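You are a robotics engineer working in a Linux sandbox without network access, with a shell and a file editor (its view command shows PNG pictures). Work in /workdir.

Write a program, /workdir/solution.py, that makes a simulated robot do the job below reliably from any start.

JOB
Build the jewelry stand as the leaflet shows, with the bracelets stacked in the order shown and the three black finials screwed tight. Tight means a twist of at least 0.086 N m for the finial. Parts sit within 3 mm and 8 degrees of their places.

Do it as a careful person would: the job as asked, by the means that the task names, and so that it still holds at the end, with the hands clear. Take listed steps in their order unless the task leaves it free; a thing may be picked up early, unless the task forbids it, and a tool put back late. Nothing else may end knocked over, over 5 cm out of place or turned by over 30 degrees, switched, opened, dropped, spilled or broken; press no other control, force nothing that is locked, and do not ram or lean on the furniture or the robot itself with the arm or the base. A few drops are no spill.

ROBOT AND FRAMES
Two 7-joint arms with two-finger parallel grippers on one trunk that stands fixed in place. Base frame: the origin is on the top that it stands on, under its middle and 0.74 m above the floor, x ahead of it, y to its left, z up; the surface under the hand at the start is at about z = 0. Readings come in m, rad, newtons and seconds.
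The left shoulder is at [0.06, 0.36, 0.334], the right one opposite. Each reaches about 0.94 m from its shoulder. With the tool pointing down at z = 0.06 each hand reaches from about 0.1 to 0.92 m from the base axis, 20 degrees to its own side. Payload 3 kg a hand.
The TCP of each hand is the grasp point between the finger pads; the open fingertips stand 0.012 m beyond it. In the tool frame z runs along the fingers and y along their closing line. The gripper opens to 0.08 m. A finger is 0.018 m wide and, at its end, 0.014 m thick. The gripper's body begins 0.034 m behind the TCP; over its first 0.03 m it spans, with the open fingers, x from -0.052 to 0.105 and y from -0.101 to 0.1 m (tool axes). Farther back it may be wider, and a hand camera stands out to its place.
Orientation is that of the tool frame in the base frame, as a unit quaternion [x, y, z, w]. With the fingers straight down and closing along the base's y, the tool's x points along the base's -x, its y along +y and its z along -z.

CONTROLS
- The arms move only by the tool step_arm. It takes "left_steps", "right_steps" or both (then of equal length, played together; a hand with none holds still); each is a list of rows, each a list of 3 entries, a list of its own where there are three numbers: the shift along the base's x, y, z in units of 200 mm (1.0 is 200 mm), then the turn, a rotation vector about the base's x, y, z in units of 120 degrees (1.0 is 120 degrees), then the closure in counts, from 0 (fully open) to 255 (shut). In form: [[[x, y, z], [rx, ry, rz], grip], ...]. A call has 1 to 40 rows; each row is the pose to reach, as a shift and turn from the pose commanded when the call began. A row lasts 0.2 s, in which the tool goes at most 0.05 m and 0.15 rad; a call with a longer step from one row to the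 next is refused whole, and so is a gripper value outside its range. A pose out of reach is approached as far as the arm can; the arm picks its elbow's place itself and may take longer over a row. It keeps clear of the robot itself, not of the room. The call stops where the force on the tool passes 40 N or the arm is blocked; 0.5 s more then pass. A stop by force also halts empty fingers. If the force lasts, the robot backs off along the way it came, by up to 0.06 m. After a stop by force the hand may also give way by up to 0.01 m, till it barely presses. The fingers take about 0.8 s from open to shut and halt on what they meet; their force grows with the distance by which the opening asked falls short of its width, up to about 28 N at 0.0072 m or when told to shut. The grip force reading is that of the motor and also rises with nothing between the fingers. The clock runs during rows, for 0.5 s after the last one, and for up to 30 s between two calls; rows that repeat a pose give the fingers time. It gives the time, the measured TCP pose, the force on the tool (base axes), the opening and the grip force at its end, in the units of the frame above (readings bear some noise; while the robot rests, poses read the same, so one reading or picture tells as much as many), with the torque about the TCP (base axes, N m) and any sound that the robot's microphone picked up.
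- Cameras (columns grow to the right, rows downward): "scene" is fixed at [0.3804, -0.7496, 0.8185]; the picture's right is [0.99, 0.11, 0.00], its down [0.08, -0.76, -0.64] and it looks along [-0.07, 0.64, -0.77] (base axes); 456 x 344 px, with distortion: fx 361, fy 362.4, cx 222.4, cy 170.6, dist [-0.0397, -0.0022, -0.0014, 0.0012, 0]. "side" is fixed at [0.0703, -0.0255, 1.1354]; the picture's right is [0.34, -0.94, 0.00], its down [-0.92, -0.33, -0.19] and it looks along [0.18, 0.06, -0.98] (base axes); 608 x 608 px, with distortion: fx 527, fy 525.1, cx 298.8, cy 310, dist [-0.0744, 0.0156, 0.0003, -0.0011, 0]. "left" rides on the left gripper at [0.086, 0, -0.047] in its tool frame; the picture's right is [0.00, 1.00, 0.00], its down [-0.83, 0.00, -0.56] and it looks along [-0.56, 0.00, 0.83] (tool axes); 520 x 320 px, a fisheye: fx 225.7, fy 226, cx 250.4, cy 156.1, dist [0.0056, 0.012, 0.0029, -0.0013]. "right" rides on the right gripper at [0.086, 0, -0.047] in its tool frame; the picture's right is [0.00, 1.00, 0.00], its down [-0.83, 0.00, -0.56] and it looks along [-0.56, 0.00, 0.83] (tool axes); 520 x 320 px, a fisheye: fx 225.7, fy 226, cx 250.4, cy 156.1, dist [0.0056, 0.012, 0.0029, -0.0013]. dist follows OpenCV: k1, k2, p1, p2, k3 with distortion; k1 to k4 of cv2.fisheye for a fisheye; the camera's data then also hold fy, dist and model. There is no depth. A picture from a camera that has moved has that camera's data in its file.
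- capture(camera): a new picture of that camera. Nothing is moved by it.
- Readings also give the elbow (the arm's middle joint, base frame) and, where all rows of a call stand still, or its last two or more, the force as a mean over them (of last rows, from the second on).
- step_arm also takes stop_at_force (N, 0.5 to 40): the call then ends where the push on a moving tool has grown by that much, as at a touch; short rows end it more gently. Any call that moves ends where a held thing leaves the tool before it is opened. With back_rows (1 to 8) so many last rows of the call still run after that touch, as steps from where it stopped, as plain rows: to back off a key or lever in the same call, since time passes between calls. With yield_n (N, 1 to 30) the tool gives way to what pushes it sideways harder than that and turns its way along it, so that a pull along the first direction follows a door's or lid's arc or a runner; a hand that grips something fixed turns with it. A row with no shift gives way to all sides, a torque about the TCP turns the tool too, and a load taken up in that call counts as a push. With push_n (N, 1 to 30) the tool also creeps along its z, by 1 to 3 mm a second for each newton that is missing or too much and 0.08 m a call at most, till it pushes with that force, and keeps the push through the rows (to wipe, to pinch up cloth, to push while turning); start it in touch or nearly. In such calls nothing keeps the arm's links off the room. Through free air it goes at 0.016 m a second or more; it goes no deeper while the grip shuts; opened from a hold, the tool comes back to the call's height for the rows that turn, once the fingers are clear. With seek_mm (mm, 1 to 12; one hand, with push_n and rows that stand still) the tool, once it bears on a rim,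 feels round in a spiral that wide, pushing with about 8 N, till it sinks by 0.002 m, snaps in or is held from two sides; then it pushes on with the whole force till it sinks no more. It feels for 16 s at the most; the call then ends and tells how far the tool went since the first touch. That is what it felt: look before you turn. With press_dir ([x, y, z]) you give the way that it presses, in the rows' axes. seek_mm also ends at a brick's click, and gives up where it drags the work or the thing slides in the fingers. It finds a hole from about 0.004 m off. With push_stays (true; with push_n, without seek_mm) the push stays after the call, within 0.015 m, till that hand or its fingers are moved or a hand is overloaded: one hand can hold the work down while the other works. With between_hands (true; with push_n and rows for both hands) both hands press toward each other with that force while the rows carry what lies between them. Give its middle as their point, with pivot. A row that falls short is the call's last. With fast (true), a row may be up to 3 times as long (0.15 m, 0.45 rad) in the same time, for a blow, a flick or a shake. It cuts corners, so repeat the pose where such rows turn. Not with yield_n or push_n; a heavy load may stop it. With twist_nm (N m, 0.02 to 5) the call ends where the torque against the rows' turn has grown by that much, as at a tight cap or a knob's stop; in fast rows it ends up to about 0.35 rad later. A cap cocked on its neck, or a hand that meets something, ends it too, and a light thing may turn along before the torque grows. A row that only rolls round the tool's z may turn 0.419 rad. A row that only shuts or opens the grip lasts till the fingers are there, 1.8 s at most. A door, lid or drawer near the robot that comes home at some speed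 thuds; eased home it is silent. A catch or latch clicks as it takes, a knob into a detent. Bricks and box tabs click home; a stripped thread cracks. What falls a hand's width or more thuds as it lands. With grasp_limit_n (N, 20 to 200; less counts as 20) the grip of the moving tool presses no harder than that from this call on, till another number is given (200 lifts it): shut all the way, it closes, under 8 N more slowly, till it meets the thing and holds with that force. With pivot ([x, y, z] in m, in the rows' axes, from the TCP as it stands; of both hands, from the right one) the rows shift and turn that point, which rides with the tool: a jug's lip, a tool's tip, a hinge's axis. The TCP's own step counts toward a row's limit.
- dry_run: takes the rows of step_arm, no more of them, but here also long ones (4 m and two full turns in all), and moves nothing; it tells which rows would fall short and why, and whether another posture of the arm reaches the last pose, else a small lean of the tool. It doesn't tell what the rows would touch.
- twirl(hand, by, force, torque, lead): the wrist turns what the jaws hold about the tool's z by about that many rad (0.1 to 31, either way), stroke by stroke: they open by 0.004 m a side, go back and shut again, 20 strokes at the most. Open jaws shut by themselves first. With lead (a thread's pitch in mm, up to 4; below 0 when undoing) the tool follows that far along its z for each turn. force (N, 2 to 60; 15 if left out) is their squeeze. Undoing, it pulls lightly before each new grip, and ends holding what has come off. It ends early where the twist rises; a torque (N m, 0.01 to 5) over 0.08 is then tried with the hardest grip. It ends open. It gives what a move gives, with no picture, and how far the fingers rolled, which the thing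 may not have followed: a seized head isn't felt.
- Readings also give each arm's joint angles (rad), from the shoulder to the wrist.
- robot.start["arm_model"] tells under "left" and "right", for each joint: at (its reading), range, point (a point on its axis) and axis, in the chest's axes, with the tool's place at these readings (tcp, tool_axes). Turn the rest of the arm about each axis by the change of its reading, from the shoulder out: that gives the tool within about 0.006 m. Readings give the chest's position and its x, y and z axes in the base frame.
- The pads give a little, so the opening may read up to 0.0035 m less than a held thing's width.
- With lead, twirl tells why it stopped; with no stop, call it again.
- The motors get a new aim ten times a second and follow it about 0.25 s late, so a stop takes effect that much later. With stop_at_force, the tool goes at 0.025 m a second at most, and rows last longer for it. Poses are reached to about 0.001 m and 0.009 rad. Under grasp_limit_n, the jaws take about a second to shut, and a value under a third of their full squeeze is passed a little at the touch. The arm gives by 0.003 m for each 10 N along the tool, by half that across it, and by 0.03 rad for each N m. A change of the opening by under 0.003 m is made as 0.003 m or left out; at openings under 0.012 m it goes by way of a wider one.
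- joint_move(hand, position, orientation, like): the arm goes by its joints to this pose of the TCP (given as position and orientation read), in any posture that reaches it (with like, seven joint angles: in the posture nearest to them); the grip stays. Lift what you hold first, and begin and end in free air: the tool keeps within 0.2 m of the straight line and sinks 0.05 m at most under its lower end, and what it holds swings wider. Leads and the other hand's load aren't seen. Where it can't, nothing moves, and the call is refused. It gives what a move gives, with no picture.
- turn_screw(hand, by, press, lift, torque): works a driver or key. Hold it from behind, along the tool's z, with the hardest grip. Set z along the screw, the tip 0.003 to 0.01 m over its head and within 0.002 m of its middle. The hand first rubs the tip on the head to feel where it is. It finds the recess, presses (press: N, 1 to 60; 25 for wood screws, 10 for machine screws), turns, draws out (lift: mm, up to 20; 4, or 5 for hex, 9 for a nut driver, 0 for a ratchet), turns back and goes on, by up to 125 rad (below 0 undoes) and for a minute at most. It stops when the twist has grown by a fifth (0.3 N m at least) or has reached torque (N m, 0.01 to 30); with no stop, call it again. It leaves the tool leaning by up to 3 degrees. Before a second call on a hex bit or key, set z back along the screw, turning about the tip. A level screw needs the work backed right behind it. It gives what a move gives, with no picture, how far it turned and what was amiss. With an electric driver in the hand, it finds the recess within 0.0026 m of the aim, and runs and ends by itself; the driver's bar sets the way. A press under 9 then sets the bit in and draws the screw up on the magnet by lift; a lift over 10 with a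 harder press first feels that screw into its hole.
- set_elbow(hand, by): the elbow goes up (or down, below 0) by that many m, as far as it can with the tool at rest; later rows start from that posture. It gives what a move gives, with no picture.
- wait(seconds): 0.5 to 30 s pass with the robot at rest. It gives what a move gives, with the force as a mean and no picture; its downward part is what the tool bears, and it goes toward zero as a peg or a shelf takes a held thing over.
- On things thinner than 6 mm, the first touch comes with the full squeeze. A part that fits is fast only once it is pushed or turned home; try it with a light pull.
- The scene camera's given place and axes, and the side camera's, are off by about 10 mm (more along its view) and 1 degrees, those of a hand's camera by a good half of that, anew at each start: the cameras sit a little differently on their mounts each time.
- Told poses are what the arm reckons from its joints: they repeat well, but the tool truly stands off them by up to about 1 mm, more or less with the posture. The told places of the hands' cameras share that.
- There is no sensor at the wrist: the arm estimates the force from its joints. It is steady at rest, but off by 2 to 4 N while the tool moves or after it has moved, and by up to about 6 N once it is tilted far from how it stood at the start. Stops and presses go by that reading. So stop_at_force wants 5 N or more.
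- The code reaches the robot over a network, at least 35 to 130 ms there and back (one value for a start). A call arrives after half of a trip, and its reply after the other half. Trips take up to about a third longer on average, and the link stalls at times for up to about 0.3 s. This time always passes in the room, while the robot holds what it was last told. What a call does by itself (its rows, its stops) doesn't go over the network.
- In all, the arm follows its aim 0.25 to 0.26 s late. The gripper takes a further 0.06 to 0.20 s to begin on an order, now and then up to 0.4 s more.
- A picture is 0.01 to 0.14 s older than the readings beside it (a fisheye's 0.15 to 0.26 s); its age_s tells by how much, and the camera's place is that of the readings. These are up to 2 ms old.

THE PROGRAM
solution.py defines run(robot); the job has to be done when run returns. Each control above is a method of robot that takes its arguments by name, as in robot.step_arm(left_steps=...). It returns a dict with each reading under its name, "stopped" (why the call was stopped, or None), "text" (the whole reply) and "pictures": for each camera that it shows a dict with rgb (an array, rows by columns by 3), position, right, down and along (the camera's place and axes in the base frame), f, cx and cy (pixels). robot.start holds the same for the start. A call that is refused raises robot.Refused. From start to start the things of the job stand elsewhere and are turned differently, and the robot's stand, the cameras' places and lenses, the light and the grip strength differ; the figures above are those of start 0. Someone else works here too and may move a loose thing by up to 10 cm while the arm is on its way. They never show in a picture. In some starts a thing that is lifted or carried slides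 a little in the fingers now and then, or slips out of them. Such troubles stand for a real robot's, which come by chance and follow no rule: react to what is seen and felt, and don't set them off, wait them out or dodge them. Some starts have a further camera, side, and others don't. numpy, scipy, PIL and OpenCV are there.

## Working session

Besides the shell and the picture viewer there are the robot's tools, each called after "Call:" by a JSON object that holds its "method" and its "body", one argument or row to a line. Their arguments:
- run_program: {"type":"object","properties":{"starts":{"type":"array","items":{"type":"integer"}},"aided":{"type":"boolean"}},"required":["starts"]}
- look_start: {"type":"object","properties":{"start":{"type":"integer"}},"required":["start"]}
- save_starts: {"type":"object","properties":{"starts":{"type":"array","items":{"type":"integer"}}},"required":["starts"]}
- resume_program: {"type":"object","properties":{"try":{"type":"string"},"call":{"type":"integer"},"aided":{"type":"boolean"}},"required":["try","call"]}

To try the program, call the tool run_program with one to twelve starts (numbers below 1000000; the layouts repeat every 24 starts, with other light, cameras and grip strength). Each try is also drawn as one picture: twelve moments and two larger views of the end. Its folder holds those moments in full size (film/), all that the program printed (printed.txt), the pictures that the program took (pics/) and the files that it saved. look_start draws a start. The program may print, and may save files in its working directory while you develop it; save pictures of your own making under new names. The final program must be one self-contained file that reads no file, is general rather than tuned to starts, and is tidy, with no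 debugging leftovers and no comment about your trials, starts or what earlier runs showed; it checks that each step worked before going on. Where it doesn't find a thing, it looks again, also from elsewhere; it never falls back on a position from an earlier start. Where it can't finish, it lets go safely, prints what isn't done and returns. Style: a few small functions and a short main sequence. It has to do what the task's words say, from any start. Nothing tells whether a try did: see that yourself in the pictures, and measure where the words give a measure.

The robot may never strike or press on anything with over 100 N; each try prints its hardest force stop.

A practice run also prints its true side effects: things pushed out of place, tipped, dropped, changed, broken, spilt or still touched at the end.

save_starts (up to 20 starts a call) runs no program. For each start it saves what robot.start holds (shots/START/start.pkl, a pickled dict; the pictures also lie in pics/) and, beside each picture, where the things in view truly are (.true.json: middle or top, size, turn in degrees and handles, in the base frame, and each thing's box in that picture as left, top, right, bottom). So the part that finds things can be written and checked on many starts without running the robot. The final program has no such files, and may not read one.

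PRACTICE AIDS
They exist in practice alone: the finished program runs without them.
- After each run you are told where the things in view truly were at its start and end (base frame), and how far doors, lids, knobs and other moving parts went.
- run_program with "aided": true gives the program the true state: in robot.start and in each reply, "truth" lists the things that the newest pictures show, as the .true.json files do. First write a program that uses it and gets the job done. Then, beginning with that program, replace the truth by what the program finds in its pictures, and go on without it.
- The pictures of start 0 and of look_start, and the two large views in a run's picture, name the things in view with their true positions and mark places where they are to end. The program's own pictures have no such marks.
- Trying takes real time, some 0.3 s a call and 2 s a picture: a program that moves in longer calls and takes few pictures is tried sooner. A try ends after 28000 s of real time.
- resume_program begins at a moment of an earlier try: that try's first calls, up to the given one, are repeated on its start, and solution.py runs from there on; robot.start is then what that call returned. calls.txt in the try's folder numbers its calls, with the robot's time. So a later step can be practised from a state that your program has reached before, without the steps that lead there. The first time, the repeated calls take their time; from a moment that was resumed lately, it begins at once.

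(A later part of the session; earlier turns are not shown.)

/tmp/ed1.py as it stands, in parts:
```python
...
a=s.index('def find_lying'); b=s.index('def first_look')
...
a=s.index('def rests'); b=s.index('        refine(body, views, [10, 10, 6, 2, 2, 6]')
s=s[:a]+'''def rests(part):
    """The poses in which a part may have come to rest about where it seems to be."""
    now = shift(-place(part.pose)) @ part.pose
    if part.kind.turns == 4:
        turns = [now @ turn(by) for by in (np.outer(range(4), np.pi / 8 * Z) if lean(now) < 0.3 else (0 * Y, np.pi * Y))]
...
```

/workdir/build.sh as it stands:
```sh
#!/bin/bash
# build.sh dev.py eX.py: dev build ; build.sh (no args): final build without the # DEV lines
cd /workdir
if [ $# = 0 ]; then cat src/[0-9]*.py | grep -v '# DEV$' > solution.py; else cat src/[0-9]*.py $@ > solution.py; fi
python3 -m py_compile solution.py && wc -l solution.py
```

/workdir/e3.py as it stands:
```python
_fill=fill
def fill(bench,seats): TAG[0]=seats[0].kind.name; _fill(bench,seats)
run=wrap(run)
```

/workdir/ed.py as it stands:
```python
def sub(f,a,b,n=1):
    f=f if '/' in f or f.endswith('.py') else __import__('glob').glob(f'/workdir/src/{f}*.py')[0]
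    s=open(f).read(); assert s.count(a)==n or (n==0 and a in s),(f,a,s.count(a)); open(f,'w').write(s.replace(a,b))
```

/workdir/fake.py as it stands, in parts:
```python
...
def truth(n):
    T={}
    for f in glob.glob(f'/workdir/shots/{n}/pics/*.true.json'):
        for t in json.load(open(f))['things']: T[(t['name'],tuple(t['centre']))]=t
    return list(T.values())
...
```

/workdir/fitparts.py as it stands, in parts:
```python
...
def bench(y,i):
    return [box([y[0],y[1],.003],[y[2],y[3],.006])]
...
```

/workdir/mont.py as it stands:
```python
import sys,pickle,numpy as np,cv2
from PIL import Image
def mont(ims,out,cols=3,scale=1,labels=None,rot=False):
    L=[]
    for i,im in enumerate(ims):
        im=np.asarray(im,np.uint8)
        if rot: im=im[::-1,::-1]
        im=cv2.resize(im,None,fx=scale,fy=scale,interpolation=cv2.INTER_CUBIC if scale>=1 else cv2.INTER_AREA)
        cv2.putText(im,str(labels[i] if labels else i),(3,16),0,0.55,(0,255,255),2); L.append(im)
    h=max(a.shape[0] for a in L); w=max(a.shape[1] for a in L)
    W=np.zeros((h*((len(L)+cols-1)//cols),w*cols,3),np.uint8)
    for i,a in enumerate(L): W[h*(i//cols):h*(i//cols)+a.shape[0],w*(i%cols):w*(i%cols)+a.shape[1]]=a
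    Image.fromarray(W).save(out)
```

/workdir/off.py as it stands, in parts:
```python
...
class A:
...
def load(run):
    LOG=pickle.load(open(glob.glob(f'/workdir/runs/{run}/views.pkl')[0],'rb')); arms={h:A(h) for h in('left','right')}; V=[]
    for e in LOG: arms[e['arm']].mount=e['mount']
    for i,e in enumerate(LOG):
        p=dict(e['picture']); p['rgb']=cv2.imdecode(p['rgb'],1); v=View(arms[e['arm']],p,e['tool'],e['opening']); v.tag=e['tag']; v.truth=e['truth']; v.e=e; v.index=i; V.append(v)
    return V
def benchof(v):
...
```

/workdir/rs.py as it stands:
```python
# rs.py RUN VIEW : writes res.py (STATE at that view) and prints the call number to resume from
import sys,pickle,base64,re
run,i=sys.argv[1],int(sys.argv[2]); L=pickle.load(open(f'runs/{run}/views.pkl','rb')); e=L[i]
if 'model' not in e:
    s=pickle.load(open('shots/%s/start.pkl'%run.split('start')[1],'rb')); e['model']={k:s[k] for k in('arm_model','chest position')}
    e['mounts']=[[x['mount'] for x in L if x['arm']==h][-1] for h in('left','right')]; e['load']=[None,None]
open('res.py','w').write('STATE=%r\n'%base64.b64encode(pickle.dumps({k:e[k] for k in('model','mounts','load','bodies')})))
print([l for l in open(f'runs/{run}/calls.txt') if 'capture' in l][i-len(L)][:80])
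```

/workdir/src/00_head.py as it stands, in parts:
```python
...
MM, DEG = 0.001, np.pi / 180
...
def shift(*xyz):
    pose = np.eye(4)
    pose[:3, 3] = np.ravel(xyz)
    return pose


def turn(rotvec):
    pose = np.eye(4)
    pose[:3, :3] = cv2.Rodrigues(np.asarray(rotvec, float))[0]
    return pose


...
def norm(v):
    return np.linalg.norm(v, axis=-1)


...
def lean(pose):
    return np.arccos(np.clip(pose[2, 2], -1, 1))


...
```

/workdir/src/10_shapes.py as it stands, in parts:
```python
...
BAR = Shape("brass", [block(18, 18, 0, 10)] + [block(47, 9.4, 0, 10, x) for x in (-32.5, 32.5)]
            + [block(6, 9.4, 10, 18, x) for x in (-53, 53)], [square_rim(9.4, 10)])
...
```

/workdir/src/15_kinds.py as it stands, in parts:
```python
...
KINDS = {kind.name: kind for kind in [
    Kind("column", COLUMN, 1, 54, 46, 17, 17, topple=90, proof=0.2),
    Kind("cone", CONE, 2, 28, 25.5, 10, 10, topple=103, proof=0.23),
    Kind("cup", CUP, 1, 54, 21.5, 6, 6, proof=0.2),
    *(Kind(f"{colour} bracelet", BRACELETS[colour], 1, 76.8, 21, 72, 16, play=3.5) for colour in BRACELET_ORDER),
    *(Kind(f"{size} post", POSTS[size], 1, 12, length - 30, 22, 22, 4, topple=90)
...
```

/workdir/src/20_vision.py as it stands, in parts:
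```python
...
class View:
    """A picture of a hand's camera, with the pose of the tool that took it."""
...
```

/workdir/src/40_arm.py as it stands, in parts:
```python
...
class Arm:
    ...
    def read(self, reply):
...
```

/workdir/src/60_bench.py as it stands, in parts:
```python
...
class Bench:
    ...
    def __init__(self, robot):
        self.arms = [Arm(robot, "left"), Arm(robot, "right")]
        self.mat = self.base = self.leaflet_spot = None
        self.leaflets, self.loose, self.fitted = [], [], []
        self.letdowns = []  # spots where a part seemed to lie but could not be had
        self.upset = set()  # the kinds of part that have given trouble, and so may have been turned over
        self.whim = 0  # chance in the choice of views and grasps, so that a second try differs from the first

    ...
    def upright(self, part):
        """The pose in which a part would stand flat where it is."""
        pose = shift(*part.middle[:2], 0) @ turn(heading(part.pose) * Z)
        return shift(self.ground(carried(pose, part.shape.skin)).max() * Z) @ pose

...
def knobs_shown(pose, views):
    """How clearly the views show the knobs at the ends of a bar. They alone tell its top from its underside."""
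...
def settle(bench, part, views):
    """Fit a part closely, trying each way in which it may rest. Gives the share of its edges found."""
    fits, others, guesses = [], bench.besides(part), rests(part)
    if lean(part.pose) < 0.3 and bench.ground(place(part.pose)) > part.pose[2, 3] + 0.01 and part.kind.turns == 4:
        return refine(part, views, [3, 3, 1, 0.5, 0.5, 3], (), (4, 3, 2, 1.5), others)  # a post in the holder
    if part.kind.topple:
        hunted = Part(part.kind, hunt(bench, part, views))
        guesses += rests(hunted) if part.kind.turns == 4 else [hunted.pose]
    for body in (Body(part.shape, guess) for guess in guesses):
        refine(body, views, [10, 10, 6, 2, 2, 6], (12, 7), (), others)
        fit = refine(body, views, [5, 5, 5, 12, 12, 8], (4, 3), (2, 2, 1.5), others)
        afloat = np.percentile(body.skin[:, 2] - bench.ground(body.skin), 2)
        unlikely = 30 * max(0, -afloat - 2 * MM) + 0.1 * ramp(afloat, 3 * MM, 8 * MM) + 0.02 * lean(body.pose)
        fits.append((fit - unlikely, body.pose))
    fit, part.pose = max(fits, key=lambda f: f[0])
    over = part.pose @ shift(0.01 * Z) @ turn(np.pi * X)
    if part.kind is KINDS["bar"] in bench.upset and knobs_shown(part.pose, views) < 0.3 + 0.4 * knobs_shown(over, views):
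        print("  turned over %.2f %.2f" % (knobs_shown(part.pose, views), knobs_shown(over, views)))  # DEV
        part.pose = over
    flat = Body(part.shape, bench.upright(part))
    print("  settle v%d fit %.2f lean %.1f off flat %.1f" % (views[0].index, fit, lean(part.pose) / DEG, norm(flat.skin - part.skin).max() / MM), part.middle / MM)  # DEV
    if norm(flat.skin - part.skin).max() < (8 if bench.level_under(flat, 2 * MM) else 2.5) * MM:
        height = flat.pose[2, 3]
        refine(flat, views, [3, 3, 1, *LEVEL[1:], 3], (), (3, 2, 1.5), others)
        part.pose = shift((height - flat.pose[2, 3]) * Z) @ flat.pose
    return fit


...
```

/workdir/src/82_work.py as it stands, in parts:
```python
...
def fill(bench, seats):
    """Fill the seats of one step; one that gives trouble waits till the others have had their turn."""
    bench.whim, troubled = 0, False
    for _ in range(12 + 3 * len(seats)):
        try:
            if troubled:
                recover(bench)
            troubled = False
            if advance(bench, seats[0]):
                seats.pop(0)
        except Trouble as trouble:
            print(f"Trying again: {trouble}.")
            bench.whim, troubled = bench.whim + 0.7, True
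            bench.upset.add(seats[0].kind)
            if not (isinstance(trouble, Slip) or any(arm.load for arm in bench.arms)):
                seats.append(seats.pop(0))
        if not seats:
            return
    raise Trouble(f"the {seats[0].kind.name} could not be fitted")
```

Call:
{"method": "run_program", "body": {
  "starts": [20,14],
  "aided": true
}}

```text
start 20: the program ran to its end; ended at 630 s after 432 calls; force stops 0; side effects: none; picture: runs/046_start20/film.png
truly, at the start (base frame, m): marble base middle [0.346, 0.15, 0.026], turned -90.0 degrees; bracelet column middle [0.471, -0.01, 0.042], turned -86.0 degrees; resin bracelet middle [0.269, -0.17, 0.014], turned -117.0 degrees; resin bracelet middle [0.286, -0.065, 0.014], turned -90.0 degrees; resin bracelet middle [0.438, -0.161, 0.014], turned -157.0 degrees; ring cone middle [0.398, 0.319, 0.035], turned -168.0 degrees; ring cone middle [0.402, 0.371, 0.035], turned -61.0 degrees; earring cup middle [0.462, 0.126, 0.015], turned -7.0 degrees; tall brass post middle [0.441, 0.405, 0.111], turned -90.0 degrees; necklace bar middle [0.309, 0.549, 0.015], turned -9.0 degrees; medium brass post middle [0.441, 0.46, 0.091], turned -90.0 degrees; necklace bar middle [0.306, 0.39, 0.023], turned -90.0 degrees; short brass post middle [0.441, 0.35, 0.071], turned -90.0 degrees; necklace bar middle [0.493, 0.528, 0.015], turned 37.0 degrees; finial middle [0.204, 0.461, 0.012], turned -52.0 degrees; finial middle [0.227, 0.604, 0.012], turned 160.0 degrees
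truly, at the end (base frame, m): marble base middle [0.346, 0.15, 0.026], turned -90.0 degrees; bracelet column middle [0.471, -0.01, 0.042], turned -86.0 degrees; resin bracelet middle [0.269, -0.17, 0.014], turned -117.0 degrees; resin bracelet middle [0.279, -0.065, 0.014], turned -86.0 degrees; resin bracelet middle [0.438, -0.161, 0.014], turned -157.0 degrees; ring cone middle [0.398, 0.319, 0.035], turned -167.0 degrees; ring cone middle [0.402, 0.371, 0.035], turned -60.0 degrees; earring cup middle [0.462, 0.126, 0.015], turned -7.0 degrees; tall brass post middle [0.441, 0.405, 0.111], turned -90.0 degrees; necklace bar middle [0.309, 0.549, 0.015], turned -9.0 degrees; medium brass post middle [0.441, 0.46, 0.091], turned -90.0 degrees; necklace bar middle [0.395, 0.06, 0.143], turned -90.0 degrees; short brass post middle [0.394, 0.06, 0.089], turned -90.0 degrees; necklace bar middle [0.493, 0.528, 0.015], turned 37.0 degrees; finial middle [0.204, 0.461, 0.012], turned -52.0 degrees; finial middle [0.227, 0.604, 0.012], turned 160.0 degrees

start 14: the program ran to its end; ended at 642 s after 429 calls; force stops 0; side effects: none; picture: runs/046_start14/film.png
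truly, at the start (base frame, m): marble base middle [0.346, 0.05, 0.026], turned -90.0 degrees; bracelet column middle [0.4, -0.145, 0.042], turned -62.0 degrees; resin bracelet middle [0.172, -0.223, 0.008], turned 98.0 degrees; resin bracelet middle [0.286, -0.165, 0.014], turned -90.0 degrees; resin bracelet middle [0.481, -0.257, 0.014], turned -108.0 degrees; ring cone middle [0.466, 0.15, 0.035], turned -90.0 degrees; ring cone middle [0.471, 0.069, 0.035], turned -91.0 degrees; earring cup middle [0.464, -0.025, 0.015], turned -90.0 degrees; tall brass post middle [0.441, 0.305, 0.111], turned -90.0 degrees; necklace bar middle [0.216, 0.283, 0.017], turned 62.0 degrees; medium brass post middle [0.441, 0.36, 0.091], turned -90.0 degrees; necklace bar middle [0.306, 0.29, 0.023], turned -90.0 degrees; short brass post middle [0.441, 0.25, 0.071], turned -90.0 degrees; necklace bar middle [0.502, 0.395, 0.014], turned 65.0 degrees; finial middle [0.226, 0.12, 0.018], turned -107.0 degrees; finial middle [0.339, 0.504, 0.012], turned 37.0 degrees
truly, at the end (base frame, m): marble base middle [0.346, 0.05, 0.026], turned -90.0 degrees; bracelet column middle [0.4, -0.145, 0.042], turned -62.0 degrees; resin bracelet middle [0.172, -0.223, 0.008], turned 98.0 degrees; resin bracelet middle [0.286, -0.165, 0.014], turned -90.0 degrees; resin bracelet middle [0.481, -0.257, 0.014], turned -108.0 degrees; ring cone middle [0.466, 0.15, 0.035], turned -90.0 degrees; ring cone middle [0.471, 0.069, 0.035], turned -91.0 degrees; earring cup middle [0.464, -0.025, 0.015], turned -90.0 degrees; tall brass post middle [0.441, 0.305, 0.111], turned -90.0 degrees; necklace bar middle [0.216, 0.283, 0.017], turned 62.0 degrees; medium brass post middle [0.441, 0.36, 0.091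], turned -90.0 degrees; necklace bar middle [0.394, -0.04, 0.143], turned 91.0 degrees; short brass post middle [0.394, -0.04, 0.089], turned -90.0 degrees; necklace bar middle [0.502, 0.395, 0.014], turned 65.0 degrees; finial middle [0.226, 0.12, 0.018], turned -107.0 degrees; finial middle [0.339, 0.504, 0.012], turned 37.0 degrees
```

```bash
cd /workdir && for r in 046_start20 046_start14; do echo $r; grep -h "^SAMPLE\|DROP\|TROUBLE\|Error\|TIP" runs/$r/printed.txt | tr '\n' ';' | cut -c1-600; echo;  sed -n '/RECOV/,$p' runs/$r/printed.txt | sed -n '/^bar/,$p' | grep -v "^ *$\|carrier\|peck\|hover" | cut -c1-150; done
```

```text
046_start20
SAMPLE 19 0;DROP lean 119;SAMPLE 26 180;SAMPLE 30 180;SAMPLE 38 180;SAMPLE 42 180;SAMPLE 50 180;SAMPLE 54 180;SAMPLE 62 180;

bar right [ 358.03 -149.64   15.  ]
  settle v73 fit 0.50 lean 178.8 off flat 26.0 [ 357.76 -149.3    15.67]
  gripped [-0.14 -0.59 -0.07 -0.1  -0.06 -0.02] [ 0.5  0.7 -0.8] 0.0176 False
  set down [382.61 -74.19  15.57] lean 179 0.11226983789969919
bar right [382.61 -74.19  15.57]
  settle v80 fit 0.55 lean 178.6 off flat 26.5 [382.45 -74.37  16.4 ]
  pushed False [-15.57   9.02  15.  ] [-15.35   9.42  15.  ] [ 0.9  1.1 -2. ]
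bar right [366.88 -65.35  15.  ]
  settle v85 fit 0.48 lean 91.3 off flat 18.6 [368.32 -65.97  15.37]
  gripped [ 0.54 -0.74  0.    0.06 -0.1   0.04] [-0.5 -1.3 -0.5] 0.0097 False
  set down [381.86 -74.46  15.08] lean 91 -0.0034307655679792493
bar right [381.86 -74.46  15.08]
  settle v92 fit 0.55 lean 89.9 off flat 18.3 [382.05 -74.53  15.24]
  pushed False [-15.63   8.94  15.  ] [-16.06   9.18  15.  ] [ 0.4  0.3 -0.9]
bar right [366.43 -65.59  15.  ]
  settle v97 fit 0.62 lean 0.4 off flat 0.5 [362.62 -64.17  15.17]
  gripped [-0.6  -0.12 -0.7   0.16 -0.04  0.21] [ 0.9  2.  -3. ] 0.0176 True
  seated v105 sure 0.31 [0.04 0.95 0.08] bar(395,60,143 y-90 t0)
real 915 s cpu 87 s views 106
046_start14
SAMPLE 19 0;DROP lean 114;SAMPLE 26 180;SAMPLE 30 180;SAMPLE 38 180;SAMPLE 42 180;SAMPLE 50 180;SAMPLE 54 180;SAMPLE 62 180;

bar right [ 282.81 -275.38   15.  ]
  settle v75 fit 0.50 lean 179.0 off flat 25.3 [ 284.13 -274.49   14.71]
  gripped [-0.19 -0.36 -0.34  0.09  0.08 -0.13] [-0.5 -0.9 -0.8] 0.0177 False
  set down [ 407.43 -300.88   14.71] lean 179 -0.5372865230530883
bar right [ 407.43 -300.88   14.71]
  settle v82 fit 0.54 lean 177.7 off flat 25.8 [ 408.19 -300.59   15.44]
  pushed False [ -8.94 -15.62  15.  ] [ -9.21 -15.78  14.9 ] [ 0.5  2.  -2.5]
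bar right [ 399.25 -316.21   15.  ]
  settle v87 fit 0.52 lean 87.8 off flat 18.2 [ 399.47 -316.22   15.54]
  gripped [ 0.21 -0.31 -0.5   0.08 -0.14  0.04] [-1.1  0.4 -0.4] 0.0099 False
  set down [ 407.74 -325.3    15.74] lean 88 0.10060472091199049
bar right [ 407.74 -325.3    15.74]
  settle v94 fit 0.51 lean 89.9 off flat 18.7 [ 408.02 -324.75   15.71]
  pushed False [-0.02 18.   15.  ] [-0.14 17.97 14.4 ] [-3.3 -2.8 -1.1]
bar right [ 408.   -306.75   15.  ]
  settle v99 fit 0.67 lean 0.7 off flat 1.0 [ 407.85 -303.2    15.74]
  gripped [-0.39 -0.41  0.1   0.   -0.23  0.17] [-1.2  0.6  0.4] 0.0177 True
  seated v107 sure 0.27 [-1.3   0.33  0.04] bar(394,-40,143 y91 t0)
real 971 s cpu 94 s views 108
```

```bash
cd /workdir && cat > t30.py <<'E'
from off import *
import re,io,contextlib,os
OVER=shift(0,0,.01)@turn(np.pi*X)
def samples(run):
    f=f'/tmp/bars2_{run}.pkl'
    if os.path.exists(f): return pickle.load(open(f,'rb'))
    V=load(run); txt=open(f'runs/{run}/printed.txt').read(); out=[]
    for i,l,x,y,z in re.findall(r'settle v(\d+) .*lean (\S+) .*\[\s*(\S+)\s+(\S+)\s+(\S+)\s*\]',txt):
        i=int(i)
        if V[i].tag!='bar' or i+4>len(V): continue
        b=benchof(V[i]); c=np.array([x,y,z],float)*MM; p=min([p for p in b.loose if p.shape is BAR],key=lambda p:norm(p.middle-c)); W=V[i:i+4]; tilt=-1
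        if V[i].truth:
            T=V[i].truth if isinstance(V[i].truth,list) else V[i].truth['things']; tilt=min([t for t in T if 'bar' in t['name']],key=lambda t:norm(t['centre']-c))['tilt']
        if 50<tilt<140: continue
        p.pose=b.upright(p)
        with contextlib.redirect_stdout(io.StringIO()): ff=settle(b,p,W)
        if ff>.35: out.append((i,tilt,ff,p.pose,[(w.arm.mount,w.picture,w.tool,w.opening) for w in W]))
    pickle.dump(out,open(f,'wb')); return out
def views(ws):
    W=[]
    for m,p,t,o in ws: a=A('left'); a.mount=m; W.append(View(a,p,t,o))
    return W
if __name__=='__main__':
  for run in sys.argv[1:]:
    out=[]
    for i,tilt,ff,pose,ws in samples(run):
        W=views(ws); up=pose if lean(pose)<1.6 else pose@OVER
        out.append('%d t%d l%d f%02.0f e%02.0f/%02.0f'%(i,tilt,lean(pose)/DEG,100*ff,*[100*knobs_shown(q,W) for q in (up,up@OVER)]))
    print(run[4:],*out,sep=' | ',flush=True)
E
time python3 t30.py 046_start20 046_start14 043_start44 044_start95 044_start93 044_start85 042_start14 042_start20
```

```text
start20 | 19 t0 l11 f61 e59/64 | 26 t180 l0 f54 e31/37 | 30 t180 l0 f54 e28/43 | 38 t180 l179 f51 e26/73 | 42 t180 l176 f52 e20/55 | 50 t180 l178 f57 e19/63 | 54 t180 l178 f59 e17/68 | 62 t180 l179 f58 e16/66 | 73 t180 l178 f50 e24/66 | 80 t180 l178 f56 e18/72 | 97 t0 l0 f62 e65/29
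start14 | 19 t0 l7 f62 e67/43 | 26 t180 l10 f63 e47/53 | 30 t180 l0 f55 e33/53 | 38 t180 l179 f53 e28/64 | 42 t180 l178 f49 e28/61 | 50 t180 l176 f53 e40/50 | 54 t180 l178 f56 e28/67 | 62 t180 l179 f51 e30/53 | 75 t180 l179 f50 e38/55 | 82 t180 l177 f54 e36/63 | 99 t0 l0 f67 e69/39
start44 | 19 t0 l8 f61 e69/52 | 33 t0 l0 f72 e78/19 | 40 t5 l5 f70 e75/43 | 54 t28 l26 f68 e72/27 | 61 t180 l0 f52 e30/45
start95 | 118 t5 l5 f75 e77/40 | 125 t0 l0 f75 e75/26 | 134 t0 l8 f48 e56/50 | 141 t0 l0 f68 e71/36 | 150 t0 l12 f45 e41/48 | 161 t0 l0 f46 e54/23 | 168 t0 l0 f51 e53/40
start93 | 102 t21 l21 f58 e66/35 | 109 t0 l0 f63 e58/36 | 118 t11 l12 f55 e65/24 | 125 t0 l0 f62 e67/34 | 134 t0 l11 f59 e58/68 | 141 t0 l0 f63 e67/39
start85 | 115 t10 l8 f62 e70/22 | 122 t0 l0 f66 e70/29 | 131 t0 l9 f60 e52/26 | 138 t0 l0 f61 e68/25 | 147 t36 l34 f59 e70/14 | 154 t0 l0 f63 e64/31
start14 | 18 t0 l7 f59 e62/31 | 25 t0 l0 f71 e73/35 | 32 t0 l0 f65 e69/43 | 39 t0 l0 f62 e65/35 | 46 t0 l0 f69 e76/43 | 53 t0 l0 f62 e66/20 | 60 t0 l0 f62 e62/38 | 67 t0 l0 f68 e73/31
start20 | 18 t0 l11 f63 e58/68 | 25 t0 l0 f65 e71/16 | 32 t0 l0 f63 e70/22 | 39 t0 l0 f67 e72/14 | 44 t0 l0 f67 e70/25 | 51 t0 l0 f64 e76/20
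real	0m59.397s
user	0m58.563s
sys	0m0.840s
```

```bash
cd /workdir && cat > t31.py <<'E'
from t30 import *
R=[]
for f in sorted(glob.glob('runs/0[2-4]*/views.pkl')):
    run=f.split('/')[1]
    if run<'024' or run[:3] in('045',): continue
    try: S=samples(run)
    except Exception as e: print(run,'err',repr(e)[:60]); continue
    for i,tilt,ff,pose,ws in S:
        W=views(ws); R.append((knobs_shown(pose,W)/ff,run,i,tilt,lean(pose)/DEG,ff,knobs_shown(pose@OVER,W)/ff))
R.sort(); print(len(R))
for r in R[:26]: print('%.2f %s v%d t%d l%.0f f%.2f over %.2f'%r)
E
time python3 t31.py
```

```text
161
0.52 046_start20 v30 t180 l0 f0.54 over 0.79
0.57 046_start20 v26 t180 l0 f0.54 over 0.68
0.58 043_start44 v61 t180 l0 f0.52 over 0.86
0.60 046_start14 v30 t180 l0 f0.55 over 0.96
0.68 026_start31 v102 t-1 l99 f0.42 over 1.07
0.74 046_start14 v26 t180 l11 f0.63 over 0.83
0.88 044_start85 v131 t0 l10 f0.60 over 0.43
0.92 044_start95 v150 t0 l13 f0.45 over 1.08
0.92 042_start20 v18 t0 l12 f0.63 over 1.08
0.92 044_start93 v109 t0 l0 f0.63 over 0.57
0.95 024_start37 v104 t-1 l13 f0.58 over 0.77
0.95 046_start14 v50 t180 l177 f0.53 over 0.76
0.95 024_start37 v95 t-1 l0 f0.65 over 0.40
0.96 027_start71 v118 t-1 l11 f0.54 over 1.04
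0.96 024_start35 v123 t-1 l0 f0.69 over 0.47
0.96 046_start20 v19 t0 l11 f0.61 over 1.04
0.97 027_start68 v106 t-1 l12 f0.51 over 0.65
0.98 027_start61 v100 t-1 l0 f0.65 over 0.64
0.98 044_start93 v134 t0 l11 f0.59 over 1.14
0.99 024_start37 v138 t-1 l0 f0.62 over 0.38
1.00 027_start69 v116 t-1 l0 f0.66 over 0.43
1.00 044_start95 v125 t0 l0 f0.75 over 0.35
1.00 042_start14 v60 t0 l0 f0.62 over 0.61
1.01 026_start34 v98 t-1 l0 f0.59 over 0.55
1.01 027_start71 v125 t-1 l0 f0.69 over 0.57
1.01 044_start85 v154 t0 l0 f0.63 over 0.48
real	2m9.204s
user	2m5.139s
sys	0m1.625s
```

```bash
cd /workdir && python3 - <<'E'
from ed import sub
sub('60','''    over = part.pose @ shift(0.01 * Z) @ turn(np.pi * X)
    if part.kind is KINDS["bar"] in bench.upset and knobs_shown(part.pose, views) < 0.3 + 0.4 * knobs_shown(over, views):
        print("  turned over %.2f %.2f" % (knobs_shown(part.pose, views), knobs_shown(over, views)))  # DEV
        part.pose = over
''','''    if part.shape is BAR and knobs_shown(part.pose, views) < 0.8 * fit:
        print("  turned over %.2f %.2f" % (knobs_shown(part.pose, views), fit))  # DEV
        part.pose = part.pose @ shift(0.01 * Z) @ turn(np.pi * X)
''')
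sub('60','''        self.upset = set()  # the kinds of part that have given trouble, and so may have been turned over
''','')
sub('82','''            bench.upset.add(seats[0].kind)
''','')
E
awk 'length>120 && !/# DEV$/' src/*.py; grep -n "upset" src/*.py; ./build.sh dev.py e3.py; df -h /workdir | tail -1; du -sh runs
```

```text
2180 solution.py
/dev/vda        252G  4.8G   77G   6% /
2.7G	runs
```

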